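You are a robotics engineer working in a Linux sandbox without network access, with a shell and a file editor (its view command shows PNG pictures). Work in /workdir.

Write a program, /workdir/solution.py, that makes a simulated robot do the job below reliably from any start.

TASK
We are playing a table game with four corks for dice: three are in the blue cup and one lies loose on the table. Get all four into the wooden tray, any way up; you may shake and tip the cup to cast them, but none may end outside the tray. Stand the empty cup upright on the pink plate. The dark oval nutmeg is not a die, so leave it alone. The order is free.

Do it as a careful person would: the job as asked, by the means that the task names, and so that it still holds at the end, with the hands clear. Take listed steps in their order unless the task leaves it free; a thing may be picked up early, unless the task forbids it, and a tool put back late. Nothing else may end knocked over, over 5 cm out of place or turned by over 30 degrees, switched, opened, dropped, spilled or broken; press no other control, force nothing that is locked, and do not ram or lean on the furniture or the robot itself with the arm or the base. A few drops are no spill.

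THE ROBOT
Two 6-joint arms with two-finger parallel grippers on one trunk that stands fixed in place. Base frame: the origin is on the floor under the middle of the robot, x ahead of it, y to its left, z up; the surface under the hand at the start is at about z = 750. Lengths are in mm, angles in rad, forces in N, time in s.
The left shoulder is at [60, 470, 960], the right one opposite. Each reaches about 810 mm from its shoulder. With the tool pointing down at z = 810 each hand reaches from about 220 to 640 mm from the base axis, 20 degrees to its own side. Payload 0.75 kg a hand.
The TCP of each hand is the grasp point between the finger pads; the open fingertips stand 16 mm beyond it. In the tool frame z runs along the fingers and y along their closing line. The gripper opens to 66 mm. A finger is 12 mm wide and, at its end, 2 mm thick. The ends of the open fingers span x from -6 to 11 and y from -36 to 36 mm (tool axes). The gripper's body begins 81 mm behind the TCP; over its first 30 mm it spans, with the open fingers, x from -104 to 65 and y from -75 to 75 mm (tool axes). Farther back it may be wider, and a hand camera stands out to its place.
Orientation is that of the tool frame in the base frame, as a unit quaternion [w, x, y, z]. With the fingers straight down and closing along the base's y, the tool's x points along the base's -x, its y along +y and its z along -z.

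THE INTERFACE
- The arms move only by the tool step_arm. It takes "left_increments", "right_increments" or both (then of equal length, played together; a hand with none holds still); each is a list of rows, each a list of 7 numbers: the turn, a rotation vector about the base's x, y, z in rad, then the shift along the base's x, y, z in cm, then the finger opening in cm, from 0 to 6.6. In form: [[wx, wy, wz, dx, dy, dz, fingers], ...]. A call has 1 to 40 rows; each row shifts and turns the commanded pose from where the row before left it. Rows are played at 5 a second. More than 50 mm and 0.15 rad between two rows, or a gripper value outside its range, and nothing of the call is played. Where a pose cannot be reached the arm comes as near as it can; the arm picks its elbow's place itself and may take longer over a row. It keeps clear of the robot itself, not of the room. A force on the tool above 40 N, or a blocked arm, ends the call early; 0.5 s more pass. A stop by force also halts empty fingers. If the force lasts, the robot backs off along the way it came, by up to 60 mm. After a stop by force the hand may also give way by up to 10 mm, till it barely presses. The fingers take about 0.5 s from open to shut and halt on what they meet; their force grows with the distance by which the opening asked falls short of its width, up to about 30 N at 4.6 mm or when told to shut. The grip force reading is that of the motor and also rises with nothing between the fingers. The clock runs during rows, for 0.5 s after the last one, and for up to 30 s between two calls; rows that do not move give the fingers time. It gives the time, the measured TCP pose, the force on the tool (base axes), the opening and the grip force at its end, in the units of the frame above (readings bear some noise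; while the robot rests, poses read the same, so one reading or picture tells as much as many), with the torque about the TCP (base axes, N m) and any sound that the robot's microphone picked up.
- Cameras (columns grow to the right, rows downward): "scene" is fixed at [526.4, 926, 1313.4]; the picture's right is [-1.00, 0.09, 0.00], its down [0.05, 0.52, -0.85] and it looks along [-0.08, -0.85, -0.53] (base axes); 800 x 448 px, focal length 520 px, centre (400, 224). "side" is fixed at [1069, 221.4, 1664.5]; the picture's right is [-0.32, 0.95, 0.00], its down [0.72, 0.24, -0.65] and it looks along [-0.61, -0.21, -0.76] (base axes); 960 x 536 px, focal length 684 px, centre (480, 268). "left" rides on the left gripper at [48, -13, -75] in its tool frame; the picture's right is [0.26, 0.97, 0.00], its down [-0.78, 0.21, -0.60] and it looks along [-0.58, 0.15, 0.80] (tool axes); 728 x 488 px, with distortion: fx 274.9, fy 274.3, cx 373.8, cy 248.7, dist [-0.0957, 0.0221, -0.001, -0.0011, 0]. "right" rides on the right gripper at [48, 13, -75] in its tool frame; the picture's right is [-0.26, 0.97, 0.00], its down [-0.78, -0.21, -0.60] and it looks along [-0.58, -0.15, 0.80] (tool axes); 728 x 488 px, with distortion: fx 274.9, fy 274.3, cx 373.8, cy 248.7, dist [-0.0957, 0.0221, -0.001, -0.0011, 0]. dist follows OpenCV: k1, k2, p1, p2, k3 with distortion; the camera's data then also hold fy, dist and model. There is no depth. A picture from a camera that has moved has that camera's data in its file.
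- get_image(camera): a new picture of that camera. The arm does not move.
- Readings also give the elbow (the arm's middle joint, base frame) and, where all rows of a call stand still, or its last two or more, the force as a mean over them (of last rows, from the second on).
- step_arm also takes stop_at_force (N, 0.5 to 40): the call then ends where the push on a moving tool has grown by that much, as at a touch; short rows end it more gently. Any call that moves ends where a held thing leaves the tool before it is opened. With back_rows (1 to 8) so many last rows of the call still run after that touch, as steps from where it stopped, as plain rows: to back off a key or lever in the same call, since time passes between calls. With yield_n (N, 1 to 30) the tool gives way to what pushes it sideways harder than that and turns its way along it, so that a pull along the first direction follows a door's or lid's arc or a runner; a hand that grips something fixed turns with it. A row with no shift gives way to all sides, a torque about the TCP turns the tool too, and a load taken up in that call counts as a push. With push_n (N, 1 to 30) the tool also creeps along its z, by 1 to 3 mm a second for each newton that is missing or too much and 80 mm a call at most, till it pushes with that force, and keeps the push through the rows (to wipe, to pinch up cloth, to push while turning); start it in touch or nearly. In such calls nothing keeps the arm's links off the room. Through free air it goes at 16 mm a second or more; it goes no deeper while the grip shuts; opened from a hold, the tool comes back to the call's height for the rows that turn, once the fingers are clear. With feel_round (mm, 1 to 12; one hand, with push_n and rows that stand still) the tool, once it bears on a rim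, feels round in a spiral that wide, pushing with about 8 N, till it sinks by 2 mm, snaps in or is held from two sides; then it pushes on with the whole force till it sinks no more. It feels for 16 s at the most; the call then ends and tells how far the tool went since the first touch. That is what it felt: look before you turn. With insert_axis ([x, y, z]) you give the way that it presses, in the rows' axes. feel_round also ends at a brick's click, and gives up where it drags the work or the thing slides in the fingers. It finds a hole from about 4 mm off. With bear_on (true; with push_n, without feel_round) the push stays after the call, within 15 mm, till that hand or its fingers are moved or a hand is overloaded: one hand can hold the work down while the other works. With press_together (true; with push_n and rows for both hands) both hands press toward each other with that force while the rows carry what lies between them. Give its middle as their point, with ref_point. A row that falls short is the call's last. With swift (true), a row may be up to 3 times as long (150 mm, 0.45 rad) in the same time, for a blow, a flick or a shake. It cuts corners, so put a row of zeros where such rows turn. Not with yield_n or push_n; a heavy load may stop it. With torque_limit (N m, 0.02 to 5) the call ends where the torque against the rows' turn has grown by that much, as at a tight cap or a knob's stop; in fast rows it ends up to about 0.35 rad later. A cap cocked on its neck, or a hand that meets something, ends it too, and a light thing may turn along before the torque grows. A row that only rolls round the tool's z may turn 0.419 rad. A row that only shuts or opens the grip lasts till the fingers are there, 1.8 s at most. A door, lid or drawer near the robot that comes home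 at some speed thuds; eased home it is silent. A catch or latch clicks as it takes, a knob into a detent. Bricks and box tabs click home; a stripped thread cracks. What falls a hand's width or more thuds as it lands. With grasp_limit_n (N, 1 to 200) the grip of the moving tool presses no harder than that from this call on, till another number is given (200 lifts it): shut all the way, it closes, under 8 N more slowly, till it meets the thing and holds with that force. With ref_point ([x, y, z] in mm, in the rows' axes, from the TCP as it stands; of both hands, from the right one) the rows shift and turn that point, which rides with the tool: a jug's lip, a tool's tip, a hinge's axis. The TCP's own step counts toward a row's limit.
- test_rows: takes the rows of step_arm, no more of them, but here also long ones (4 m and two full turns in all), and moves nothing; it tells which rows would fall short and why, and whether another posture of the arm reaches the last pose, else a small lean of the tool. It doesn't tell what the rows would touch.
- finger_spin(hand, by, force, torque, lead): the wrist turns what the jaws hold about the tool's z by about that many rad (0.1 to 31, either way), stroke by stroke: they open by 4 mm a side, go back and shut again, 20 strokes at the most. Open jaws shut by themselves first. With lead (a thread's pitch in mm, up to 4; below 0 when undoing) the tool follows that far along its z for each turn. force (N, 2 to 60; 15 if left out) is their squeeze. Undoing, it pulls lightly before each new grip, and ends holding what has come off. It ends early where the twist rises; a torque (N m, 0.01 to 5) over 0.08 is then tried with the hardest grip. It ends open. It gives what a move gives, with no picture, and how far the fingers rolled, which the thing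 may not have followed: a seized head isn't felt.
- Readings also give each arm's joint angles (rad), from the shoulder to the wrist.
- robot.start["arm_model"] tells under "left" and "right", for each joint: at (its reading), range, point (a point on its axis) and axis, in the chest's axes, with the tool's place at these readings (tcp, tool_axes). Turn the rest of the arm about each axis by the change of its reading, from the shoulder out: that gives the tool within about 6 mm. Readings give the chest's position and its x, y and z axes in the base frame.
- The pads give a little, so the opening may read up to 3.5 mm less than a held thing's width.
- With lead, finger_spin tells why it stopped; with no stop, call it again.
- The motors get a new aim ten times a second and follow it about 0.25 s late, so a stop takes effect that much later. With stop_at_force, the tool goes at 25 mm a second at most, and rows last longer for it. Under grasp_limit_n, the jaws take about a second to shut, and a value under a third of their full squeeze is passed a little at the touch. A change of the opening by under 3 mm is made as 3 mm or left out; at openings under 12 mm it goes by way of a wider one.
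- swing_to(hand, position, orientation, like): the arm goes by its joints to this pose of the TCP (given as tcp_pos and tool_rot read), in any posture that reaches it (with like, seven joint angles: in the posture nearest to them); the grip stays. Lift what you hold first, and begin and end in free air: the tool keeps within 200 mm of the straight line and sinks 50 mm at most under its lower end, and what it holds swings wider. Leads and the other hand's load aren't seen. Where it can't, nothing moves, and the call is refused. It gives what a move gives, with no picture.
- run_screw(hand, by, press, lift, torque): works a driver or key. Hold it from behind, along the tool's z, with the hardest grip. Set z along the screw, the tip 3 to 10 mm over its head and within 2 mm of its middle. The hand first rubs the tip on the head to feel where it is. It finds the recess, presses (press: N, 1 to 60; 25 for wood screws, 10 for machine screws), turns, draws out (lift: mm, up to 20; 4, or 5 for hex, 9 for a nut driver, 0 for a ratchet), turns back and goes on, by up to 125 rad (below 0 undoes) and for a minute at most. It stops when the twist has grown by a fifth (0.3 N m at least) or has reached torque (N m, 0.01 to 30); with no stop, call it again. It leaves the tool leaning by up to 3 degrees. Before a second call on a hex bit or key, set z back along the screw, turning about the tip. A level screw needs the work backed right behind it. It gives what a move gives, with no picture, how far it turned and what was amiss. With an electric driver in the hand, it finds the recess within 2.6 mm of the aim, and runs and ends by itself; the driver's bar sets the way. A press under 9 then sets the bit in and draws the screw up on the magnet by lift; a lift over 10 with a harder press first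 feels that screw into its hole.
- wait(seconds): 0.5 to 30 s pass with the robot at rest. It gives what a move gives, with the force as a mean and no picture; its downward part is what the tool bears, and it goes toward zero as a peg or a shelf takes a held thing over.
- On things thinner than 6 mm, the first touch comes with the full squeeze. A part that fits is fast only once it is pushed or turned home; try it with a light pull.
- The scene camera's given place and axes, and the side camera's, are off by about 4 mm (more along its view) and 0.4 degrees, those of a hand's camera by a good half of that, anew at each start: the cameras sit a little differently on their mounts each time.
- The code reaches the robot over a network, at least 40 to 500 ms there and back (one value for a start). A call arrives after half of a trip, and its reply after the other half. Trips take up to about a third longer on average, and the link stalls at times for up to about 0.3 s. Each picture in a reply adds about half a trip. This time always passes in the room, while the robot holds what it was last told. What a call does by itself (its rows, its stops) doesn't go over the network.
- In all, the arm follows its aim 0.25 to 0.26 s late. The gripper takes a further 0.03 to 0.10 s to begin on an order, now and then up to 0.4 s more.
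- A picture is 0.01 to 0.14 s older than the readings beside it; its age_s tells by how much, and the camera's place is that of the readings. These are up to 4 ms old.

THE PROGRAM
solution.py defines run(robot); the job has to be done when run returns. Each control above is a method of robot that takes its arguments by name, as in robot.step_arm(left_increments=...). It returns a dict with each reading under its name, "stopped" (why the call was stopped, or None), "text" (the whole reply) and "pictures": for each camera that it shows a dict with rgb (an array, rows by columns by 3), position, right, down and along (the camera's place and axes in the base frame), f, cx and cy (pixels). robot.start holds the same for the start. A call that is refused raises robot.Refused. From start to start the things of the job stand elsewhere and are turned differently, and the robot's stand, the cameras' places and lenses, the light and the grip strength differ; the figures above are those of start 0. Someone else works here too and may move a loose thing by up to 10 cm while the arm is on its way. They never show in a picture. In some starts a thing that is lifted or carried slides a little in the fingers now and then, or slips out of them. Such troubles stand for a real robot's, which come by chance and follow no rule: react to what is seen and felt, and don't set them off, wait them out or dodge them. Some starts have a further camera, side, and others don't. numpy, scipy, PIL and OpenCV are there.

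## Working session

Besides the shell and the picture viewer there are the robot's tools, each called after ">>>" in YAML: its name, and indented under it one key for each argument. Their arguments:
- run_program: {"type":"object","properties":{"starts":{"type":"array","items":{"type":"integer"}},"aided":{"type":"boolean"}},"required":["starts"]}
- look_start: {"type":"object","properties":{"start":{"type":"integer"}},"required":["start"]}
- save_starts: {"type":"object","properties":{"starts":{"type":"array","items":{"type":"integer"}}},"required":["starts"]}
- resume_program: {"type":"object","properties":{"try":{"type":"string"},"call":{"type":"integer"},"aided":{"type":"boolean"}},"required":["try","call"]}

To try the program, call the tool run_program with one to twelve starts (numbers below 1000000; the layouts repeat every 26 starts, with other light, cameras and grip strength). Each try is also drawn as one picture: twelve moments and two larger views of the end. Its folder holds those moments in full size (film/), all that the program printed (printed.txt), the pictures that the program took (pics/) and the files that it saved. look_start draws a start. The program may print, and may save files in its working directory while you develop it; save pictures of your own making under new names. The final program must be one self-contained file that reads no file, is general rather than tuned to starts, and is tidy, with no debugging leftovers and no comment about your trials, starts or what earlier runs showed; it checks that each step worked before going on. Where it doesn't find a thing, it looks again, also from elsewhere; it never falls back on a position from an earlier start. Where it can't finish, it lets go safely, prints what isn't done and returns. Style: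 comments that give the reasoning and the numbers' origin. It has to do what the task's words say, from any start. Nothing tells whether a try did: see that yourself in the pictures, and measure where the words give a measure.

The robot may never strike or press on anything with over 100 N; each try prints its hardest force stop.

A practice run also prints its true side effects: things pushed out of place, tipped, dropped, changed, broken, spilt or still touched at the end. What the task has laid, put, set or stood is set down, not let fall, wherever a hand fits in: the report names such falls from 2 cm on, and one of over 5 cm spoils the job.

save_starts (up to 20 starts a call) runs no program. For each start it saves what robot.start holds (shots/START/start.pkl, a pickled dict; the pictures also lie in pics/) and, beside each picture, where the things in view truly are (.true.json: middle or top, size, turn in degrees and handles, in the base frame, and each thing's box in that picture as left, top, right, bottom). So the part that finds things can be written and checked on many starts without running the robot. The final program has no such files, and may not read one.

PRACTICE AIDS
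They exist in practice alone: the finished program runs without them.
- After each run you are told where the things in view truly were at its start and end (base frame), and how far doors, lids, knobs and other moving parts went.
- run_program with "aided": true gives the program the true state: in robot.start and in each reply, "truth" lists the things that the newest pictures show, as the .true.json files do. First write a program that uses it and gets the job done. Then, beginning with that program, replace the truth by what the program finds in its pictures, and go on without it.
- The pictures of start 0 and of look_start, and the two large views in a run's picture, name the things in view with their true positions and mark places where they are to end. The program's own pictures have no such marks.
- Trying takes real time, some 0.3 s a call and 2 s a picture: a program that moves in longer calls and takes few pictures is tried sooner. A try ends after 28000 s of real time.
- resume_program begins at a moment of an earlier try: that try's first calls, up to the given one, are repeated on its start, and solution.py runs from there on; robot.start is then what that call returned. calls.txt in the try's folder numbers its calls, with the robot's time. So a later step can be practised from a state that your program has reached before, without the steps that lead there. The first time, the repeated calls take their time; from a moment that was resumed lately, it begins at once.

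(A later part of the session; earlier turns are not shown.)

```bash
cd /workdir && cat src/b_world.py
```

```text
# ---------------------------------------------------------------- what is known of the table

class Belief:
    """Kalman filter over the states of its members: cameras and things."""

    def __init__(self, *members):
        self.members, self.cov = [], np.zeros((0, 0))
        for member in members:
            self.add(member)

    def span(self, member):
        first = sum(len(m.state) for m in self.members[:self.members.index(member)])
        return slice(first, first + len(member.state))

    def add(self, member):
        self.members.append(member)
        self.cov = block_diag(self.cov, np.diag(np.square(member.DOUBT)))

    def remove(self, member):
        self.cov = np.delete(np.delete(self.cov, self.span(member), 0), self.span(member), 1)
        self.members.remove(member)

    def loosen(self, member, doubt):
        self.cov[self.span(member), self.span(member)] += np.diag(np.square(doubt))

    @property
    def mean(self):
        return np.concatenate([member.state for member in self.members])

    @mean.setter
    def mean(self, values):
        for member in self.members:
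            member.state = values[self.span(member)].copy()

    def fit(self, view, things, spread, camera=None, screens=(), head_start=None):
        """Draw the things' outlines onto the picture's edges, from about spread pixels off.

        Moves the members' states, the camera's too if one is given, and returns the new covariance.
        """
        prior, cov = self.mean, self.cov
        if head_start is not None:
            self.mean = prior + head_start
        for spread in [*np.geomspace(max(spread, 2.0), 2.0, 2 + int(spread / 2)), 2.0]:
            if camera:
                gain = camera.locate(view)
            rows, misses = [], []
            for thing in things:
                edges, _ = view.visible(thing, [*things, *screens])
                if len(edges) < 8:
                    continue
                offsets, sure, pull = view.measure(edges, spread)
                row = np.zeros((len(edges), len(prior)))
                row[:, self.span(thing)] = np.c_[pull, np.cross(edges[:, POINT] - thing.place, pull)[:, 2]]
                if camera:
                    row[:, self.span(camera)] = -np.c_[pull, np.cross(edges[:, POINT] - view.eye, pull)] @ gain
                # Neighbouring points share their errors, so each is trusted less than its sharpness suggests.
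                noise = np.hypot(spread, 0.8 * length(pull))
                weight = np.sqrt(sure) / (1 + (offsets / (0.7 * noise)) ** 2) / noise
                rows.append(row * weight[:, None])
                misses.append(offsets * weight)
            if not rows:
                break
            rows, misses = np.concatenate(rows), np.concatenate(misses)
            cov = np.linalg.solve(np.eye(len(prior)) + self.cov @ rows.T @ rows, self.cov)
            self.mean = prior + cov @ rows.T @ (misses + rows @ (self.mean - prior))
        if camera:
            camera.locate(view)
        return (cov + cov.T) / 2


class FixedCamera:
    """State: shift and turn from its given place, which is off by about 4 mm and 0.4 degrees."""
    DOUBT = (5.0,) * 3 + (0.006,) * 3
    DRIFT = (0.3,) * 3 + (0.0003,) * 3

    def __init__(self, name, picture):
        self.name, self.given, self.state = name, View(picture), np.zeros(6)

    def view(self, picture):
        return View(picture)

    def locate(self, view):
        """Put the view where the state says; give its shift and turn for each unit of state."""
        view.eye, view.axes = self.given.eye + self.state[:3], self.given.axes @ turn(self.state[3:]).T
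        return np.eye(6)


class World:
    """Where the cup, the plate and the tray are, and where the cameras truly are."""
    MIDDLE, REACH = np.array([480.0, 0.0, TABLE]), 560  # covers all that the arms can get at
    FOUND, LOST = 0.5, 0.3  # support of a true outline is 0.6 to 0.9, that of a wrong one about 0.2

    def __init__(self, cameras):
        self.belief = Belief(*cameras)
        self.known = {}

    cup = property(lambda self: self.known.get(Cup))
    plate = property(lambda self: self.known.get(Plate))
    tray = property(lambda self: self.known.get(Tray))
    things = property(lambda self: list(self.known.values()))

    def forget(self, kind):
        if kind in self.known:
            self.belief.remove(self.known.pop(kind))

    def learn(self, thing):
        self.forget(type(thing))
        self.known[type(thing)] = thing
        self.belief.add(thing)

    def surface(self, places):
        """What a thing at these places would rest on: 0 the table, 1 the tray, 2 the plate."""
        index = np.zeros(np.shape(places)[:-1], int)
        if self.tray:
            index = np.where(self.tray.room(places) > -Tray.WALL, 1, index)
        if self.plate:
            index = np.where(apart(places, self.plate.place) < Plate.RADIUS, 2, index)
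        return index

    def ground(self, places):
        return TABLE + np.array([0.0, Tray.FLOOR, Plate.WELL])[self.surface(places)]

    def take_in(self, camera, picture, held_cup=None):
        """Bring everything up to date with a picture. The view's seen lists the kinds that it confirms."""
        view = camera.view(picture)
        self.belief.loosen(camera, camera.DRIFT)
        for thing in self.things:
            self.belief.loosen(thing, (0.7, 0.7, 0.1, 0.02 if thing is self.cup else 0.002))
        camera.locate(view)
        if held_cup:
            view.free &= ~view.covered(held_cup.solids(), 5.0)

        # A trial fit places the camera well enough to tell which things are not where they were.
        prior, before = self.belief.mean, camera.state
        self.align(view, camera)
        aligned = {member: member.state for member in self.belief.members}
        view.seen, found = set(), []
        for kind in (Tray, Plate) if held_cup else (Tray, Plate, Cup):
            thing = self.known.get(kind)
            support, share = view.support(thing, self.things) if thing else (0.0, 1.0)
            if support < self.FOUND and share > 0.3:
                other, better = self.search(view, kind)
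                if better > max(self.FOUND, support + 0.15):
                    found.append(other)
                    support = better
            if support > self.LOST:
                view.seen.add(kind)
        self.belief.mean = prior
        for thing in found:
            self.learn(thing)
        head_start = np.concatenate([aligned.get(m, m.state) - m.state for m in self.belief.members])
        seen = [thing for thing in self.things if type(thing) in view.seen]
        self.belief.cov = self.belief.fit(view, seen, 3, camera, self.things, head_start)
        if Cup in view.seen:
            self.find_handle(view)
        return view

    def align(self, view, camera):
        """Fit from the best of many guesses that are drawn from the present doubt."""
        parts = [(thing, view.visible(thing, self.things)[0]) for thing in self.things]
        parts = [(thing, edges[::1 + len(edges) // 60]) for thing, edges in parts if len(edges) >= 8]
        if not parts:
            return
        prior = self.belief.mean
        guesses = np.random.default_rng(0).multivariate_normal(0 * prior, self.belief.cov, 3000, check_valid="ignore")
        guesses[0] = 0
        moves = guesses[:, self.belief.span(camera)] @ camera.locate(view).T
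        points = np.concatenate([edges[:, POINT] + guesses[:, None, self.belief.span(thing)][..., :3]
                                 for thing, edges in parts], 1)
        pixels = view.project(points - moves[:, None, :3] - np.cross(moves[:, None, 3:], points - view.eye))
        edges = np.concatenate([edges for _, edges in parts])
        spread = np.clip(0.5 * np.median(length(pixels - pixels[0])), 3, 8)
        scores = view.agreement(pixels, view.normals(edges)[1] * spread, edges[:, CUE])
        results = []
        for guess in guesses[[0, *np.argsort(-scores)[:int(spread) - 1]]]:
            self.belief.mean = prior
            self.belief.fit(view, self.things, spread, camera, head_start=guess)
            results.append((sum(view.support(thing, self.things)[0] * len(edges) for thing, edges in parts),
                            self.belief.mean))
        self.belief.mean = max(results, key=lambda result: result[0])[1]
        camera.locate(view)

    def search(self, view, kind):
        """The best match for a cup, plate or tray anywhere in the view, and its support."""
        step = {Cup: 7, Plate: 10, Tray: 18}[kind]
        known = self.known.get(kind)
        # Someone may have moved it by 10 cm; the cup may also have slipped from the hand.
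        places = grid(known.place, 140, step) if known and kind is not Cup else grid(self.MIDDLE, self.REACH, step)
        places[:, 2] = self.ground(places) if kind is Cup else TABLE
        places = places[kind().likely(view, places)]
        hits = []
        for yaw in np.arange(0, np.pi, 0.1) if kind is Tray else [known.yaw if known else 0.0]:
            scores = view.sweep(kind(yaw=yaw), places, step)
            hits += [(scores[i], kind(places[i], yaw)) for i in np.argsort(-scores)[:3]]
        others = [thing for thing in self.things if thing is not known]
        best = None, 0.0
        for _, thing in sorted(hits, key=lambda hit: -hit[0])[:6]:
            Belief(thing).fit(view, [thing], 0.7 * step * view.scale(thing.place), screens=others)
            support, share = view.support(thing, others)
            if share > 0.4 and support > best[1]:
                best = thing, support
        return best

    def find_handle(self, view):
        """Turn the cup to where its handle shows; only a near view from above can tell."""
        cup = self.cup
        if view.scale(cup.place) < 0.6 or apart(view.eye, cup.place) > 1.5 * (view.eye - cup.place)[2]:
            return
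        yaws = cup.yaw + np.arange(-np.pi, np.pi, 0.04)
        on, left, right = (view.colours(cup.place + heading(yaws + aside)[:, None] * [[52], [56], [60]] + 56 * UP)
                           @ BLUE for aside in (0, 0.2, -0.2))
        yaw = yaws[np.argmax(np.mean(on - np.maximum(left, right), 1))]
        support, share = view.support(Handle(cup.place, yaw))
        if support > self.FOUND and share > 0.6:
            view.seen.add(Handle)
            if abs(yaw - cup.yaw) > 0.06:
                cup.state[3] = yaw
                self.belief.loosen(cup, (0, 0, 0, 0.1))

    def corks(self, view, middle=MIDDLE, reach=REACH):
        """The corks outside the cup that the view shows within reach of middle."""
        return CorkSearch(self, view).among(grid(middle, reach, 3.5))

    def cup_is_empty(self, view):
        """Whether the view shows nothing tan in the cup; None where it can't tell."""
        if Cup not in view.seen:
            return None
        mouth = self.cup.place + Cup.HEIGHT * UP
        inside = grid(mouth, Cup.RADIUS - 8, 2)
        slant = np.arctan2(apart(view.eye, mouth), (view.eye - mouth)[2])
        if slant > 1.1 or view.shows(view.project(inside)).mean() < 0.9:
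            return None
        if np.mean(view.colours(inside[None]) @ BLUE < -0.15) > 0.015:
            return False
        return True if slant < 0.6 else None  # from 0.7 on the rim can hide a cork on the bottom


class CorkSearch:
    """Finds the corks in one view by comparing it with rendered ones, the clearest first."""
    CUES = np.c_[LIGHT, 1.5 * TAN, 1.5 * PINK]
    LEAST = 0.55

    def __init__(self, world, view):
        self.world, self.view = world, view
        self.screens = [faces for thing in (world.cup, world.tray) if thing for faces in thing.solids()]
        # Things and their shadows don't count as the ground around a cork.
        self.clutter = view.covered([faces for thing in world.things for faces in thing.solids()], 12.0)
        self.postures = [Cork(), Cork(tilt=np.pi)] + [Cork(yaw=k * 2 * np.pi / 9, tilt=Cork.LYING) for k in range(9)]

    def among(self, places):
        places, corks = self.possible(places), []
        scores = self.rough_scores(places)
        for _ in range(16):
            if not len(places) or scores.max() < self.LEAST - 0.1:
                break
            near = apart(places, places[scores.max(0).argmax()]) < 15
            score, cork = max((self.fit(self.postures[k], places[near][scores[k, near].argmax()])
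                               for k in {0, 1, *np.argsort(-scores[:, near].max(1))[:2]}), key=lambda fit: fit[0])
            cork.support = score
            if score > self.LEAST and self.is_tan(cork):
                corks.append(cork)
                self.screens += cork.solids()
                self.clutter |= self.view.covered(cork.solids(), 4.0)
                around = apart(places, cork.place) < 50
                scores[:, around] = self.rough_scores(places[around])
                near = gaps(places + 10 * UP, cork.solids()) < 7
            places, scores = places[~near], scores[:, ~near]
        return corks

    def possible(self, places):
        view = self.view
        places[:, 2] = self.world.ground(places)
        # From too far or too flat a cork can't be told from a shadow.
        sight = view.eye - places
        places = places[(length(sight) < 600) & (unit(sight)[:, 2] > 0.45) & view.shows(view.project(places + 12 * UP))]
        places = places[~hidden(places + 12 * UP, view.eye, self.screens) & (gaps(places + 12 * UP, self.screens) > 5)]
        if not len(places):
            return places
        # Every cork shows a dark face or a shadow.
        light = view.colours(places[:, None] + 10 * UP + np.r_[6 * spokes(6), 12 * spokes(10)] @ view.axes) @ LIGHT
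        return places[np.ptp(light, axis=1) > 0.35]

    def rough_scores(self, places):
        scores, surface = np.zeros((len(self.postures), len(places))), self.world.surface(places)
        for cell in self.view.cells(places):
            for group in (cell & (surface == index) for index in np.unique(surface[cell])):
                scores[:, group] = [self.match(like, places[group], 4, []) for like in self.postures]
        return scores

    def fit(self, like, place):
        """The score of the best match close to this posture and place, and that cork."""
        places, fits = grid(place, 3, 1.0), []
        for yaw in like.yaw + np.add.outer([0, np.pi], [-0.12, 0, 0.12]).ravel() if like.lying else [0.0]:
            scores = self.match(Cork(yaw=yaw, tilt=like.tilt), places, 2, self.screens)
            fits.append((scores.max(), Cork(places[scores.argmax()] + like.rest_height * UP, yaw, like.tilt)))
        return max(fits, key=lambda fit: fit[0])

    def match(self, like, places, step, screens):
        """For each place on the ground, the share of the picture's variance that such a cork explains."""
        view = self.view
        like.state[:3] = places.mean(0) + like.rest_height * UP
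        blur = np.hypot(1.1 / view.scale(like.place), 0.35 * step)  # of the lens, and for the grid
        points, colours, weights, on_cork = like.render(view.eye, self.world.surface(places[0]), step, blur)
        pixels = view.project(places[:, None] + like.rest_height * UP + points)
        weights = weights * view.shows(pixels) * ~hidden(like.place + points, view.eye, screens) + 1e-9
        share = weights.sum(1)
        weights[view.lookup(self.clutter, pixels) & ~on_cork] *= 0.15
        weights /= weights.sum(1, keepdims=True)
        seen, wanted = ((values - np.sum(weights[..., None] * values, 1, keepdims=True)) @ self.CUES
                        for values in (view.sample(pixels), colours))
        total, both, own = (np.einsum("nm,nmc,nmc->n", weights, a, b) + 1e-9
                            for a, b in ((seen, seen), (seen, wanted), (wanted, wanted)))
        gain = np.clip(both / own, 0.75, 1.3)  # the cameras differ that much in contrast
        return (2 * gain * both - gain ** 2 * own) / total * np.minimum(share / 0.85, 1)

    def is_tan(self, cork):
        """The nutmeg, knots and shadows are all less tan than a cork, by 0.15."""
        points, colours, _, on_cork = cork.render(self.view.eye, 0, 2, 0.5)
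        around = cork.place - cork.rest_height * UP + 32 * spokes(24)
        shown = self.view.shows(self.view.project(around)) & ~hidden(around, self.view.eye, self.screens)
        if not shown.any():
            return False
        top = np.median((self.view.colours(around[None])[0] + Cork.TONES[self.world.surface(around)])[shown], 0)
        miss = np.median((self.view.colours(cork.place + points[None])[0] - colours)[on_cork], 0) + Cork.TONES[0] - top
        cork.feat = miss @ np.c_[LIGHT, TAN, PINK]
        return miss @ TAN > -0.1 and abs(miss @ PINK) < 0.1
```

```bash
cd /workdir && cat src/c_arm.py src/z_harness.py
```

```text
# ---------------------------------------------------------------- the arms

# Place of the TCP; tilt of the fingers from straight down; the way they tilt, counted from
# the line from the shoulder to the TCP; roll about the fingers. Without skew the whole arm
# stays in one plane, where the wrist can pass through its straight posture without spinning.
Pose = namedtuple("Pose", "place tilt skew roll", defaults=(0.0, 0.0))


class Arm:
    """An arm and its camera. State: the offsets of the six joints, then a shift and a turn of the tool."""
    # The readings are off by some mm and 2 to 6 degrees, nearly all of it in the wrist.
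    DOUBT = (0.012,) * 3 + (0.05,) * 3 + (5.0,) * 3 + (0.006,) * 3
    DRIFT = (0.0,) * 6 + (1.2,) * 3 + (0.005,) * 3  # what fixed offsets leave unexplained
    JOINTS = [0, 1, 3, 4, 5, 6]  # the third of the seven readings is a dummy

    def __init__(self, robot, name):
        self.robot, self.name, self.state = robot, name, np.zeros(12)
        model, chest = robot.start["arm_model"][name], np.round(robot.start["chest position"])
        self.at, self.limits = (np.array(model[key])[self.JOINTS] for key in ("at", "range"))
        self.pivots = np.array(model["point"])[self.JOINTS] + chest
        self.axes = unit(np.array(model["axis"])[self.JOINTS])
        self.shoulder = self.pivots[1]
        # The model's tool pose bears noise; by design it lies on the last joint's axis.
        rotation = Rotation.from_matrix(np.transpose(model["tool_axes"])).as_matrix()
        along = self.axes[5] * np.sign(self.axes[5] @ rotation[:, 2])
        self.tool = (self.pivots[4] + along * (along @ (model["tcp"] + chest - self.pivots[4])),
                     turn(np.cross(rotation[:, 2], along)) @ rotation)
        self.read(robot.start)
        self.opening = min(self.gap, 66.0)
        self.command = None  # joints of the commanded pose, once swing has pinned it down
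        self.pose = Pose(self.place, 0.0)
        self.seat_camera(robot.start["pictures"][name])

    def read(self, reply):
        self.joints = np.array(reply[self.name + "_joint angles"])[self.JOINTS]
        self.gap = reply[self.name + "_finger_gap"]

    @property
    def holding(self):
        return self.opening == 0 and self.gap > 2  # the handle is 7 thick, and the pads give by up to 3.5

    # -- kinematics

    def chain(self, joints):
        """The TCP, the tool's rotation, and the TCP's shift and turn for each rad of each joint."""
        rotation, shift, axes, pivots = np.eye(3), np.zeros(3), [], []
        for axis, pivot, angle in zip(self.axes, self.pivots, joints - self.at):
            axes.append(rotation @ axis)
            pivots.append(rotation @ pivot + shift)
            rotation = rotation @ turn(axis * angle)
            shift = pivots[-1] - rotation @ pivot
        tcp = rotation @ self.tool[0] + shift
        return tcp, rotation @ self.tool[1], np.c_[np.cross(axes, tcp - np.array(pivots)), axes].T

    def true_chain(self, joints):
        tcp, rotation, gain = self.chain(joints + self.state[:6])
        return tcp + rotation @ self.state[6:9], rotation @ turn(self.state[9:]), gain

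    @property
    def place(self):
        return self.true_chain(self.joints)[0]

    def bearing(self, place):
        return np.arctan2(place[1] - self.shoulder[1], place[0] - self.shoulder[0])

    def polar(self, bearing, radius, z):
        return np.r_[(self.shoulder + radius * heading(bearing))[:2], z]

    def rotation(self, pose):
        yaw = self.bearing(pose.place) + pose.skew
        return turn(UP * yaw) @ turn([0, np.pi - pose.tilt, 0]) @ turn(UP * pose.roll)

    def backed(self, pose, back=0.0, up=0.0):
        """The pose drawn back along the fingers and raised, with the tool turned as before."""
        place = pose.place - back * self.rotation(pose)[:, 2] + up * UP
        skew = pose.skew + self.bearing(pose.place) - self.bearing(place)
        return pose._replace(place=place, skew=skew)

    def solve(self, pose):
        """Joint readings that truly put the tool at the pose, or None."""
        rotation = self.rotation(pose)
        spin = np.sign(self.axes[5] @ self.tool[1][:, 2])
        joints = np.array([self.bearing(pose.place) * self.axes[0, 2], 0.5, 1.5, 0, 0.9 - pose.tilt,
                           spin * (pose.roll - pose.skew)])
        # A rad counts as much as the hand's length. A weak pull on the forearm's roll keeps
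        # it from spinning for the sake of a degree where the wrist is nearly straight.
        weights, pull = np.array([1, 1, 1, 200, 200, 200]), np.array([0, 0, 0, 15, 0, 0])
        for _ in range(60):
            tcp, reached, gain = self.true_chain(joints)
            miss = np.r_[pose.place - tcp, turn_vector(rotation @ reached.T)] * weights
            gain = np.vstack([gain * weights[:, None], pull])
            wanted = np.r_[miss, -pull @ (joints + self.state[:6])]
            step = np.linalg.solve(gain.T @ gain + (50 + miss @ miss) * np.eye(6), gain.T @ wanted)
            joints = joints + step
            if length(step) < 2e-4:
                break
        within = np.all((joints > self.limits[:, 0] + 0.02) & (joints < self.limits[:, 1] - 0.02))
        bent = joints[2] > 0.35  # the elbow keeps some play for the friction's lead
        return joints if within and bent and length(miss[:3]) < 1 and length(miss[3:]) < 12 else None

    def reaches(self, *poses):
        return all(self.solve(pose) is not None for pose in poses)

    def body(self, pose, opening):
        """Points on the fingers and the gripper's body, for testing clearance."""
        fingers = np.reshape([Fingers(opening).corners(side) for side in (1, -1)], (2, -1, 4, 3))
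        between = [fingers[:, :-1] * share + fingers[:, 1:] * (1 - share) for share in (0.33, 0.67)]
        rails = list(product((-30, 0, 30), np.linspace(-75, 75, 11), (-81, -111)))
        brackets = list(product(np.linspace(-104, 65, 12), (-25, -8, 8, 25), (-81, -96, -111)))
        wrist = list(product((-35, 0, 35), (-35, 0, 35), (-140, -170, -200, -230)))
        points = np.concatenate([np.reshape(part, (-1, 3)) for part in (fingers, between, rails, brackets, wrist)])
        return points @ self.rotation(pose).T + pose.place

    # -- the hand's camera

    def seat_camera(self, picture):
        """Find how the camera sits on the hand (some mm off its given place) from the fingers that it sees."""
        view, fingers = View(picture), Fingers(self.gap)
        tcp, rotation, _ = self.chain(self.joints)
        view.eye, view.axes = (view.eye - tcp) @ rotation, view.axes @ rotation
        Belief(fingers).fit(view, [fingers], 10)
        self.seat = view.eye - fingers.place, view.axes

    def view(self, picture):
        view = View(picture)
        view.eye, view.axes = self.seat
        view.free &= ~view.covered([solid(Fingers(self.gap).corners(side)) for side in (1, -1)], 4.0)
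        return view

    def locate(self, view):
        """Put the view where the state says; give its shift and turn for each unit of state."""
        tcp, rotation, gain = self.true_chain(self.joints)
        view.eye, view.axes = tcp + rotation @ self.seat[0], self.seat[1] @ rotation.T
        gain = np.c_[gain, block_diag(rotation, rotation)]
        gain[:3] += np.cross(gain[3:].T, view.eye - tcp).T
        return gain

    # -- moving

    def call(self, control, **arguments):
        try:
            reply = control(**arguments)
        except self.robot.Refused as refusal:
            raise Stuck(f"the {self.name} arm refused: {refusal}") from refusal
        self.read(reply)
        if reply["stopped"]:
            self.command = None
            raise Stuck(reply["stopped"])
        return reply["text"]

    def need(self, pose):
        joints = self.solve(pose)
        if joints is None:
            raise Stuck(f"the {self.name} hand can't reach {np.round(pose.place)}")
        return joints

    def swing(self, pose):
        """Go through free air by the joints. This also pins down the commanded pose."""
        self.swing_joints(self.need(pose))
        self.pose = pose

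    def swing_joints(self, joints):
        tcp, rotation, _ = self.chain(joints)
        self.command = None
        self.call(self.robot.swing_to, hand=self.name, position=tcp.tolist(), like=np.insert(joints, 2, 0).tolist(),
                  orientation=np.roll(Rotation.from_matrix(rotation).as_quat(), 1).tolist())
        self.command = joints

    def move(self, *poses, speed=100.0):
        """Go through the poses along straight lines, at speed mm a second."""
        stations = [self.pose._replace(place=self.place)]
        for pose in poses:
            last = stations[-1]
            count = int(max(length(pose.place - last.place) / 40, length(np.subtract(pose[1:], last[1:])) / 0.3)) + 1
            stations += [Pose(*(a + (b - a) * k / count for a, b in zip(last, pose))) for k in range(1, count + 1)]
        path = [self.joints, *map(self.need, stations[1:])]
        if self.command is None:
            self.swing_joints(self.joints + self.lead_limits(self.joints).mean(0))
        commands = self.with_lead(self.paced(path, speed))
        try:
            if not self.play(commands + commands[-1:]):
                # The robot's own solver can balk at a straight wrist; going by the joints can't.
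                for joints in path[min(self.progress(path) + 1, len(path) - 1):]:
                    self.swing_joints(joints + self.lead_limits(joints).mean(0))
        except Stuck:
            self.pose = stations[self.progress(path)]
            raise
        self.pose = stations[-1]

    def progress(self, path):
        """Index of the joints in the path that put the tool nearest to where it is."""
        tcp, rotation, _ = self.chain(self.joints)
        return int(np.argmin([length(there - tcp) + 200 * length(turn_vector(turned @ rotation.T))
                              for there, turned, _ in map(self.chain, path)]))

    def paced(self, path, speed):
        """Joints for each row of 0.2 s; a row turns the tool by 0.11 rad at most."""
        chains = [self.chain(joints) for joints in path]
        rows = np.cumsum([0] + [max(length(b[0] - a[0]) / (0.2 * speed), length(turn_vector(b[1] @ a[1].T)) / 0.11, 1e-6)
                                for a, b in zip(chains, chains[1:])])
        ticks = np.linspace(0, rows[-1], int(rows[-1]) + 2)
        return np.transpose([np.interp(ticks, rows, column) for column in np.transpose(path)])

    def lead_limits(self, joints):
        """How far each joint's command has to lead it to turn it down or up against its friction.

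        Measured by stepping the joints to and fro; the shoulder's grows with the arm's reach.
        """
        reach = apart(self.chain(joints)[0], self.shoulder)
        return np.array([[-0.002, -0.004 - 7e-5 * reach, -0.012, 0, -0.007, 0], [0.002, -0.004, 0.003, 0, 0.003, 0]])

    def with_lead(self, path):
        lead, commands = self.command - self.joints, []
        for before, joints in zip(path, path[1:]):
            # The lead changes by 0.02 a row at most, so that rows keep within their limit.
            lead = np.clip(lead + np.clip(6 * (joints - before), -0.02, 0.02), *self.lead_limits(joints))
            commands.append(joints + lead)
        return commands

    def play(self, commands):
        """Play one row for each commanded set of joints. False where the arm fell short."""
        for first in range(0, len(commands), 40):
            batch = commands[first:first + 40]
            chains = [self.chain(joints) for joints in [self.command, *batch]]
            rows = [[*turn_vector(b[1] @ a[1].T).tolist(), *((b[0] - a[0]) / 10).tolist(), self.opening / 10]
                    for a, b in zip(chains, chains[1:])]
            self.command = None
            if "out of reach" in self.call(self.robot.step_arm, **{self.name + "_increments": rows}):
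                return False
            self.command = batch[-1]
        return True

    def settle(self, pose, speed=40.0):
        """Move, then work off what friction has left, down to 2 mm."""
        for _ in range(3):
            self.move(pose, speed=speed)
            if length(self.place - pose.place) < 2:
                break

    def grip(self, *openings):
        """Take the fingers through these openings, without moving the arm."""
        for self.opening in openings:
            self.call(self.robot.step_arm, **{self.name + "_increments": [[0] * 6 + [self.opening / 10]] * 2})




# ======== development harness (not part of the final program)
import pickle as _pk, time as _tm, traceback as _tb, builtins as _bi
np.set_printoptions(precision=1, suppress=True, linewidth=200)
_LOG = [None]; _R = [None]
def _log(*a):
    if _LOG[0] == 'stdout': _bi.print(*a); return
    with open('log.txt', 'a') as f: _bi.print(*a, file=f)
def print(*a):
    _log('PRINT', *a)
    if _LOG[0] != 'stdout': _bi.print(*a)
class _Rec:
    def __init__(s, r):
        s.r = r; s.Refused = r.Refused; s.calls = []; s.last = set()
        s.start = dict(r.start)
        if NOSIDE: s.start['pictures'] = {k: v for k, v in r.start['pictures'].items() if k != 'side'}
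        s.truth(s.start)
    def truth(s, o):
        T = {(t['name'][:4], *[int(v) for v in t['centre']], int(t['tilt']), int(t['yaw'])) for t in o.get('truth') or [] if 'centre' in t}
        if T - s.last: _log('      TRUE', *[' '.join(map(str, t)) + ';' for t in sorted(T - s.last)])
        s.last |= T
    def __getattr__(s, n):
        def f(**kw):
            try: o = getattr(s.r, n)(**kw)
            except s.r.Refused as e:
                s.calls.append((n, kw, str(e))); _log('  REFUSED', n, e); raise
            s.calls.append((n, kw, dict(o)))
            if 't' in o:
                h = kw.get('hand') or ('right' if 'right_increments' in kw else 'left')
                extra = [l for l in o['text'].split('\n') if not l.startswith(('left_', 'right_', 'chest', 't:', 'left joints', 'right joints', 'truth'))]
                _log(f"  {len(s.calls)} {n[:5]} {h[0]} t{o['t']}", np.array(o[h + '_tcp_pos']).round().astype(int), 'q', np.degrees(o[h + '_joint angles'])[[0,1,3,4,5,6]].round().astype(int), 'F', np.round(o[h + '_contact_force']).astype(int), 'gap', o[h + '_finger_gap'], o['stopped'] or '', extra or '')
            s.truth(o)
            return o
        return f
def _wrap(c, n, show):
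    g = getattr(c, n, None)
    if g is None: return
    def f(*a, **k):
        t = _tm.process_time(); r = g(*a, **k); show(r, _tm.process_time() - t, *a); return r
    setattr(c, n, f)
def _enter(c, n):
    g = getattr(c, n)
    def f(*a, **k):
        _log('>', n)
        try: return g(*a, **k)
        except Stuck as e: _log('< STUCK', n, e); raise
    setattr(c, n, f)
_VIEWS = []
_GEO = []
def _ti(v, t, w, cam, pic, held=None):
    import copy
    v.things = [copy.deepcopy(x) for x in w.things]; v.cam = cam.name; v.found = []
    if _LOG[0] == 'stdout': _VIEWS.append(v)
    v.geo = dict(call=len(_R[0].calls) - 1, cam=cam.name, eye=v.eye, axes=v.axes, free=np.packbits(v.free), things=[(type(x).__name__, x.state.copy(), x.tilt) for x in w.things], seen=[k.__name__ for k in v.seen], corks=None); _GEO.append(v.geo)
    _log(f'    look{len(_GEO) - 1} {cam.name} {t:.1f}s', *[f"{type(x).__name__}{'' if type(x) in v.seen else '?'}{x.place}{np.degrees(x.yaw) % 360:.0f} s%.2f/%.2f" % v.support(x, w.things) for x in w.things], 'H' if Handle in v.seen else '')
_wrap(World, 'take_in', _ti)
def _ck(r, t, w, v, *a):
    v.found = getattr(v, 'found', []) + r; v.geo['corks'] = a
    _log(f'    corks {t:.1f}s', *[f'{c.place} {np.degrees(c.tilt):.0f} {np.degrees(wrap(c.yaw)):.0f} s{c.support:.2f};' for c in r])
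_wrap(World, 'corks', _ck)
_wrap(World, 'cup_is_empty', lambda r, t, *a: r is not None and _log('    empty', r))
_wrap(Arm, 'settle', lambda r, t, arm, pose, *a: _log('    settled', arm.place - pose.place, 'at', pose.place, np.round(pose[1:], 2).tolist()))
def _gs(r, t, j, arm, pic):
    v = arm.view(pic); arm.locate(v)
    b = max((v.support(j.held_cup(arm, sag, tw))[0], sag, tw) for sag, tw in product(np.arange(-4, 5) * 0.04, (-0.05, 0.0, 0.05)))
    _log(f'    sag {t:.1f}s upright {j.upright_tilt:.2f} best s%.2f rest %.2f tw %.2f' % b)
_wrap(Job, 'gauge_sag', _gs)
for _n in 'survey pick_cork lay_cork pick_cup lift_cup cast stand_cup set_down draw_back right_cup'.split():
    if hasattr(Job, _n): _enter(Job, _n)
_run = run
def run(robot):
    r = _R[0] = _Rec(robot)
    try: _run(r)
    except Exception:
        _log(_tb.format_exc()); _bi.print('EXC', _tb.format_exc()[-200:])
    finally:
        if _LOG[0] != 'stdout': _pk.dump((r.start, r.calls, _GEO), open('rec.pkl', 'wb'))
```

```bash
cd /workdir && cat src/d_job.py
```

```text
# ---------------------------------------------------------------- the job

class Job:
    # The stand that bears the arms; its front edge overhangs the table.
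    STAND = solid(list(product((-200, 172), (-610, 610), (775, 835))))
    # Where the handle is pinched, in the cup's frame. Along its top bar the pads bear on two
    # places far apart; across its outer bow they bear on one, about which the cup swivels.
    HOLD = np.array([59.5, 0.0, 58.0])
    # No part of the cup is over 103 from that hold, so it clears the tray however it sags.
    CARRY = TABLE + Tray.END + 103 + 12
    OPENING = 44.0  # leaves 11 on each side of a cork
    ATTEMPTS = 16  # two steps do the job; the rest are for mishaps

    def __init__(self, robot):
        self.robot = robot
        self.arms = self.left, self.right = Arm(robot, "left"), Arm(robot, "right")
        self.fixed = [FixedCamera(name, picture) for name, picture in robot.start["pictures"].items()
                      if name not in ("left", "right")]
        self.world = World([*self.arms, *self.fixed])
        self.corks, self.empty, self.seen = [], None, set()  # what the last survey showed
        self.on_table = []  # places where something has stood, so the table is known to be there
        self.active = None  # the arm that is out over the table
        self.upright_tilt = None  # while the cup is held: the tool's tilt that keeps it upright

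    # -- looking

    def look(self, camera):
        picture = self.robot.get_image(camera=camera.name)["pictures"][camera.name]
        if self.upright_tilt is None:
            return self.world.take_in(camera, picture)
        if camera is self.active:
            self.gauge_sag(camera, picture)
        return self.world.take_in(camera, picture, self.held_cup(self.active))

    def confirm(self, kind, arm):
        """Look whether the tray or the plate has been moved, and to where."""
        if not any([kind in self.look(camera).seen for camera in (*self.fixed, arm)]):
            raise Stuck(f"the {kind.__name__.lower()} is not to be seen")

    def use(self, arm):
        """Only one arm at a time is out; the other waits high above the stand's edge."""
        for other in self.arms:
            if other is not arm and self.active in (None, other):
                other.swing(Pose(other.polar(0.0, 270, 1080), 0.0))
        self.active = arm

    def overlook(self, arm, place, height, least_tilt):
        """Look at a place from that height, as steeply as the arm's reach and least_tilt allow."""
        self.use(arm)
        for tilt in np.arange(least_tilt, 1.0, 0.1):
            # The part of the picture that the fingers leave free is centred 0.3 ahead of their line.
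            camera = turn([0, np.pi - tilt, 0]) @ arm.seat[0]
            radius = apart(place, arm.shoulder) - height * np.tan(tilt + 0.3) - camera[0]
            pose = Pose(arm.polar(arm.bearing(place), max(radius, 300), TABLE + height - camera[2]), tilt)
            if arm.reaches(pose):
                break
        arm.swing(pose)
        if arm.opening < 66:
            arm.grip(66)
        return self.look(arm)

    def viewpoints(self):
        """Arguments for overlook: first the tray and the cup, then the table from all round."""
        def where(kind):
            return self.world.known[kind].place if kind in self.world.known else World.MIDDLE

        yield self.left, where(Tray), 330, 0.4
        yield self.left, where(Cup), 300, 0.3
        yield self.right, where(Cup), 300, 0.1
        for end in (-110, 110) if self.world.tray else ():
            yield self.left, where(Tray) + end * heading(self.world.tray.yaw), 250, 0.2
        for arm, side in ((self.left, -1), (self.right, 1)):
            for bearing, radius in ((0.9, 520), (1.2, 650), (0.75, 760), (0.3, 450), (0.3, 700)):
                yield arm, arm.polar(side * bearing, radius, TABLE), 280, 0.2

    def survey(self):
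        """Look the table over till the next step is plain. Gives that step, or None."""
        self.corks, self.empty, self.seen = [], None, set()
        for camera in self.fixed:
            self.look(camera)
        for count, viewpoint in enumerate(self.viewpoints()):
            view = self.overlook(*viewpoint)
            self.seen |= view.seen
            for cork in self.world.corks(view):
                if all(apart(cork.place, other.place) > 16 for other in self.corks):
                    self.corks.append(cork)
            empty = self.world.cup_is_empty(view)
            self.empty = self.empty if empty is None else empty
            self.on_table += [self.world.known[kind].place for kind in view.seen - {Handle}]
            step = count and self.next_step(4.0)
            if step or not self.undone():
                return step
        return self.next_step(-6.0)  # as a last resort the fingers may brush what a cork lies against

    # -- deciding

    def loose_corks(self):
        return [cork for cork in self.corks if not self.world.tray or self.world.tray.room(cork.place) < 0]

    def cup_on_plate(self):
        # The plate's flat well has a radius of 60 and the cup's foot one of 20.
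        return {Cup, Plate} <= self.seen and apart(self.world.cup.place, self.world.plate.place) < 35

    def undone(self):
        inside = len(self.corks) - len(self.loose_corks())
        checks = [(inside >= 4, f"only {inside} of the 4 corks are seen in the tray"),
                  (not self.loose_corks(), "a cork lies outside the tray"),
                  (self.empty, "the cup is not seen to be empty"),
                  (self.cup_on_plate(), "the cup is not seen upright on the plate")]
        return [text for done, text in checks if not done]

    def next_step(self, room):
        """The left arm does what it can, as only it reaches over the tray; the right one helps out."""
        if Tray not in self.seen:
            return None
        for arm in self.arms:
            for cork in self.loose_corks():  # corks first, so that the cup's moves can't knock them about
                if plan := self.plan_cork(arm, cork, room):
                    return partial(self.move_cork, arm, cork, *plan)
            if {Cup, Handle, Plate} <= self.seen and self.empty is not None:
                # Half a roll tips the cup by twice the tool's tilt, and corks slide out from 1.9 on.
                if not self.empty and arm is self.left and (tilt := self.plan_cup(arm, (1.2, 1.05), room)):
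                    return partial(self.move_cup, arm, tilt, True)
                if not self.cup_on_plate() and (tilt := self.plan_cup(arm, (1.2, 0.9, 0.6, 0.3, 0.1), room, True)):
                    return partial(self.move_cup, arm, tilt, False)
        return None

    def obstacles(self, *but):
        solids = [self.STAND]
        for thing in self.world.things + self.corks:
            if thing not in but:
                solids += thing.solids()
                if thing is self.world.cup:
                    solids.append(placed(Cup.handle_shape, thing.rotation, thing.place))
        return solids

    def free_spots(self, radius):
        """Places on the table with that much room, where both arms come nearest first."""
        spots = grid(World.MIDDLE, 300, 15)
        table = solid(np.reshape(np.array(self.on_table)[:, None] + list(product((-20, 20), repeat=3)), (-1, 3)))
        obstacles = self.obstacles()
        return [spot for spot in sorted(spots, key=lambda spot: max(apart(spot, arm.shoulder) for arm in self.arms))
                if clearance(spot[None], [table]) < 0 and clearance(grid(spot + 12 * UP, radius, 5), obstacles) > 0]

    # -- the loose corks

    def cork_grasp(self, arm, cork, yaw, tilt):
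        """The cork's middle lies between the pads, with the fingertips 2 or more above the ground."""
        rotation = turn(UP * yaw) @ turn([0, np.pi - tilt, 0])
        place = cork.place - rotation @ [2.5, 0, 7]
        lowest = (place + rotation @ [10, 0, 16])[2] - (cork.place[2] - cork.rest_height)
        place -= rotation[:, 2] * max(0.0, 2 - lowest) / np.cos(tilt)
        return Pose(place, tilt, wrap(yaw - arm.bearing(place)))

    def plan_cork(self, arm, cork, least_room):
        """The yaw and tilt of the roomiest grasp within reach, or None."""
        bearing, obstacles, plans = arm.bearing(cork.place), self.obstacles(cork), []
        skews = wrap(cork.yaw - bearing + np.arange(4) * np.pi / 2) if cork.lying else np.linspace(-1.2, 1.2, 9)
        for skew, tilt in product(skews[np.abs(skews) < 1.7], (0.15, 0.3, 0.45, 0.6, 0.75, 0.9)):
            grasp = self.cork_grasp(arm, cork, bearing + skew, tilt)
            poses = [arm.backed(grasp, *way) for way in ((0, 0), (40, 0), (110, 0), (0, 40), (0, 105))]
            room = clearance(np.concatenate([arm.body(pose, self.OPENING) for pose in poses]), obstacles)
            if room > least_room:
                plans.append((min(room, 15) - 4 * abs(skew) - 10 * abs(tilt - 0.45), bearing + skew, tilt, poses))
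        for _, yaw, tilt, poses in sorted(plans, key=lambda plan: -plan[0]):
            # The wrist stays bent, so that the forearm doesn't spin on the way.
            if all(joints is not None and joints[4] > 0.2 for joints in map(arm.solve, poses)):
                return yaw, tilt
        return None

    def move_cork(self, arm, cork, yaw, tilt):
        self.use(arm)
        self.corks.remove(cork)
        grasp = self.pick_cork(arm, cork, yaw, tilt)
        try:
            self.lay_cork(arm, grasp)
        except Stuck:
            if arm.holding:
                arm.move(arm.backed(grasp, 0, 105), grasp)
            raise

    def pick_cork(self, arm, cork, yaw, tilt):
        grasp = self.cork_grasp(arm, cork, yaw, tilt)
        arm.swing(arm.backed(grasp, 110, 50))
        arm.opening = self.OPENING
        for back in (110, 40, 0):
            (arm.move if back else arm.settle)(arm.backed(grasp, back))
            found = self.world.corks(self.look(arm), cork.place, 20)
            if not found:
                raise Stuck("the cork is not where it was seen")
            cork = min(found, key=lambda other: apart(other.place, cork.place))
            grasp = self.cork_grasp(arm, cork, yaw, tilt)
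        if length(grasp.place - arm.place) > 3.5:
            arm.settle(grasp)
        arm.grip(0)
        if not 12 < arm.gap < 32:
            raise Stuck("the fingers missed the cork")
        return grasp

    def cork_release(self, arm, grasp):
        """Where to set the cork down: in the tray, or else where the other arm can take it on."""
        tray, obstacles = self.world.tray, self.obstacles()
        spots = grid(tray.place + Tray.FLOOR * UP, 260, 15)
        spots = sorted(spots[(tray.room(spots) > 60) & (apart(spots, arm.shoulder) < 680)],
                       key=lambda spot: apart(spot, grasp.place) + apart(spot, arm.shoulder))
        height = grasp.place[2] - self.world.ground(grasp.place) + 2
        for spot in spots + (self.free_spots(45) if arm is self.right else []):
            release = Pose(spot + height * UP, max(grasp.tilt, 0.45))
            if clearance(arm.body(release, self.OPENING), obstacles) > 12 and arm.reaches(arm.backed(release, 0, 100)):
                return release
        raise Stuck("no free spot for the cork is within reach")

    def lay_cork(self, arm, grasp):
        arm.move(arm.backed(grasp, 0, 105))  # the corks in the cup stand up to 88 high
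        self.confirm(Tray, arm)
        arm.move(arm.backed(self.cork_release(arm, grasp), 0, 100))
        self.confirm(Tray, arm)
        release = self.cork_release(arm, grasp)
        if not arm.holding:
            raise Stuck("the cork slipped from the fingers")
        arm.move(arm.backed(release, 0, 100), release, speed=70)
        arm.grip(40)
        arm.move(arm.backed(release, 40, 10), arm.backed(release, 80, 90))

    # -- the cup

    def cup_grasp(self, arm, place, yaw, tilt):
        tcp = place + turn(UP * yaw) @ self.HOLD
        return Pose(tcp, tilt, wrap(yaw + np.pi - arm.bearing(tcp)))

    def cup_release(self, arm, spots, tilt):
        """The pose that stands the cup on the first spot that is free and within reach, or None."""
        obstacles = self.obstacles(self.world.cup, self.world.plate)
        for spot in spots:
            # A cup that is still to be cast gets its handle turned toward the left arm.
            yaw = (arm if self.empty else self.left).bearing(spot) + np.pi
            pose = self.cup_grasp(arm, spot, yaw, tilt)
            if (clearance(np.r_[arm.body(pose, self.OPENING), Cup.CORNERS + spot], obstacles) > 4
                    and arm.reaches(pose, arm.backed(pose, 0, 40))):
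                return pose
        return None

    def plate_spots(self):
        middle = self.world.plate.place + Plate.WELL * UP
        return sorted(grid(middle, 25, 8), key=lambda spot: apart(spot, middle))

    def plan_cup(self, arm, tilts, least_room, for_plate=False):
        """The first of these tilts with which the hand gets at the handle, or None."""
        cup = self.world.cup
        for tilt in tilts:
            grasp = self.cup_grasp(arm, cup.place, cup.yaw, tilt)
            poses = [arm.backed(grasp, *way) for way in ((0, 0), (45, 20), (90, 45), (0, 60))]
            room = clearance(np.concatenate([arm.body(pose, self.OPENING) for pose in poses]), self.obstacles(cup))
            if room > least_room and arm.reaches(*poses):
                if not for_plate or self.cup_release(arm, self.plate_spots(), tilt):
                    return tilt
        return None

    def move_cup(self, arm, tilt, cast):
        self.use(arm)
        home = self.pick_cup(arm, tilt)
        try:
            self.lift_cup(arm)
            if cast:
                self.cast(arm)
            self.stand_cup(arm, lambda: self.plate_spots() + self.free_spots(60))
        except Stuck:
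            if arm.holding:
                self.lift_cup(arm)
                self.set_down(arm, self.cup_grasp(arm, home.place, home.yaw, tilt))
            raise

    def pick_cup(self, arm, tilt):
        world = self.world
        grasp = self.cup_grasp(arm, world.cup.place, world.cup.yaw, tilt)
        arm.swing(arm.backed(grasp, 90, 90))
        arm.opening = self.OPENING
        for back, up in ((90, 45), (45, 20), (0, 0)):
            (arm.move if back else arm.settle)(arm.backed(grasp, back, up))
            before = world.cup.place
            if Cup not in self.look(arm).seen or apart(world.cup.place, before) > 15:
                raise Stuck("the cup is not where it was seen")
            grasp = self.cup_grasp(arm, world.cup.place, world.cup.yaw, tilt)
        if length(grasp.place - arm.place) > 2.5:
            arm.settle(grasp)
        arm.grip(14, 0)  # in two goes, so that the fingers meet the handle slowly
        if not arm.holding or arm.gap > 12:
            raise Stuck("the fingers missed the cup's handle")
        cup, self.upright_tilt = world.cup, tilt
        world.forget(Cup)
        return cup

    def held_cup(self, arm, sag=0.0, twist=0.0):
        """The cup as it hangs from the unrolled hand."""
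        cup = HeldCup(yaw=arm.bearing(arm.place) + arm.pose.skew + np.pi + twist,
                      tilt=arm.pose.tilt - self.upright_tilt - sag)
        cup.state[:3] = arm.place - cup.rotation @ self.HOLD
        return cup

    def gauge_sag(self, arm, picture):
        """Find how far the cup has swivelled between the fingers."""
        view = arm.view(picture)
        arm.locate(view)
        support, sag = max((view.support(self.held_cup(arm, sag, twist))[0], sag)
                           for sag, twist in product(np.arange(-20, 30) * 0.04, (-0.05, 0.0, 0.05)))
        if support > World.LOST and abs(sag) > 0.1:  # less than that is the fit's own error
            self.upright_tilt += sag

    def upright(self, arm, place):
        """The pose with the TCP at place that keeps the held cup upright, as far as the wrist allows."""
        return Pose(place, min(self.upright_tilt, 1.6))

    def lift_cup(self, arm):
        start = arm.pose._replace(place=arm.place)
        if start.place[2] < self.CARRY - 60 and not start.roll:
            arm.move(arm.backed(start, 0, 25), speed=40)
            self.look(arm)
        high = arm.polar(arm.bearing(start.place), min(apart(start.place, arm.shoulder), 680), self.CARRY)
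        arm.move(self.upright(arm, high), speed=60)
        self.look(arm)

    def cast_pose(self, arm):
        """Where to roll the cup over: as low as clears the tray, and aimed at its middle."""
        tray = self.world.tray
        places = grid(tray.place, 220, 10)
        ahead = unit((places - arm.shoulder) * [1, 1, 0])
        # The corks come to rest about 20 ahead of the TCP and 30 to 130 to its left.
        landing = places + 20 * ahead + 75 * np.cross(UP, ahead)
        cost = apart(landing, tray.place) + 5 * np.maximum(apart(places, arm.shoulder) - 670, 0)
        best = np.argmin(cost + 5 * np.maximum(85 - tray.room(places + self.HOLD[0] * ahead), 0))
        if tray.room(landing[best]) < 40:
            raise Stuck("the tray is out of reach")
        cup, obstacles = self.held_cup(arm), self.obstacles()
        corners = (Cup.CORNERS @ cup.rotation.T + cup.place - arm.place) @ arm.rotation(arm.pose)
        for z in np.arange(self.CARRY - 70, self.CARRY + 30, 5):
            pose = self.upright(arm, np.r_[places[best, :2], z])
            swept = np.concatenate([np.r_[arm.body(rolled, arm.gap), corners @ arm.rotation(rolled).T + pose.place]
                                    for rolled in (pose._replace(roll=roll) for roll in np.linspace(0, -2.8, 12))])
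            if clearance(swept, obstacles) > 15 and swept[:, 2].min() > TABLE + Tray.FLOOR + 2 * Cork.HALF + 8:
                break
        return pose

    def cast(self, arm):
        for _ in range(2):
            self.confirm(Tray, arm)
            pose = self.cast_pose(arm)
            arm.move(arm.backed(pose, 0, self.CARRY - pose.place[2]), speed=80)
        tipped = pose._replace(roll=-2.8)  # just short of the wrist's stop
        arm.move(pose, tipped, arm.backed(tipped, 0, self.CARRY - pose.place[2]), speed=80)
        self.empty = True
        self.lift_cup(arm)

    def stand_cup(self, arm, spots):
        """Come in along the arm's line, where the hand's camera keeps the plate in view."""
        for short, up in ((140, 110), (40, 40), (0, 0)):
            self.confirm(Plate, arm)
            # Beyond a tilt of 1.33 the camera under the hand would come within 15 of the table.
            release = self.cup_release(arm, spots(), min(self.upright_tilt, 1.33))
            if not release:
                raise Stuck("no free spot for the cup is within reach")
            if short:
                place = release.place - short * heading(arm.bearing(release.place)) + up * UP
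                arm.move(self.upright(arm, place)._replace(skew=release.skew))
        self.set_down(arm, release)

    def set_down(self, arm, release):
        """Land the cup on the lowest edge of its foot, rock it level about that edge, and let go."""
        cup = Cup(yaw=arm.bearing(release.place) + release.skew + np.pi)
        cup.state[:3] = release.place - cup.rotation @ self.HOLD
        lean = release.tilt - self.upright_tilt
        edge = cup.place + np.sign(lean) * Cup.FOOT * heading(cup.yaw)
        landing = release._replace(place=edge + turn(lean * cup.rotation[:, 1]) @ (release.place - edge))
        arm.move(arm.backed(landing, 0, max(arm.place[2] - landing.place[2] - 15, 20)), speed=60)
        arm.move(landing, arm.backed(release, 0, -1), speed=30)
        arm.grip(14, 40)
        self.upright_tilt = None
        self.world.learn(cup)
        arm.move(arm.backed(release, 50, 5), arm.backed(release, 110, 90))

    # -- the whole

    def draw_back(self):
        """Open the working hand and raise it clear of everything."""
        arm, self.upright_tilt = self.active, None
        if arm and arm.place[2] < self.CARRY + 20:
            if arm.opening < 40:
                arm.grip(40)
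            here = arm.pose._replace(place=arm.place)
            arm.move(arm.backed(here, 35, 15), arm.backed(here, 60, self.CARRY - here.place[2]))

    def do(self):
        trouble = False
        for _ in range(self.ATTEMPTS):
            try:
                if trouble:
                    self.draw_back()
                step = self.survey()
                if not step:
                    break
                step()
                trouble = False
            except Stuck as stuck:
                print(f"Trying again: {stuck}")
                trouble = True
        try:
            self.draw_back()
            self.use(None)
        except Stuck as stuck:
            print(f"The hands could not be parked: {stuck}")
        print("Not done: " + "; ".join(self.undone()) if self.undone() else "Done.")


def run(robot):
    Job(robot).do()
```

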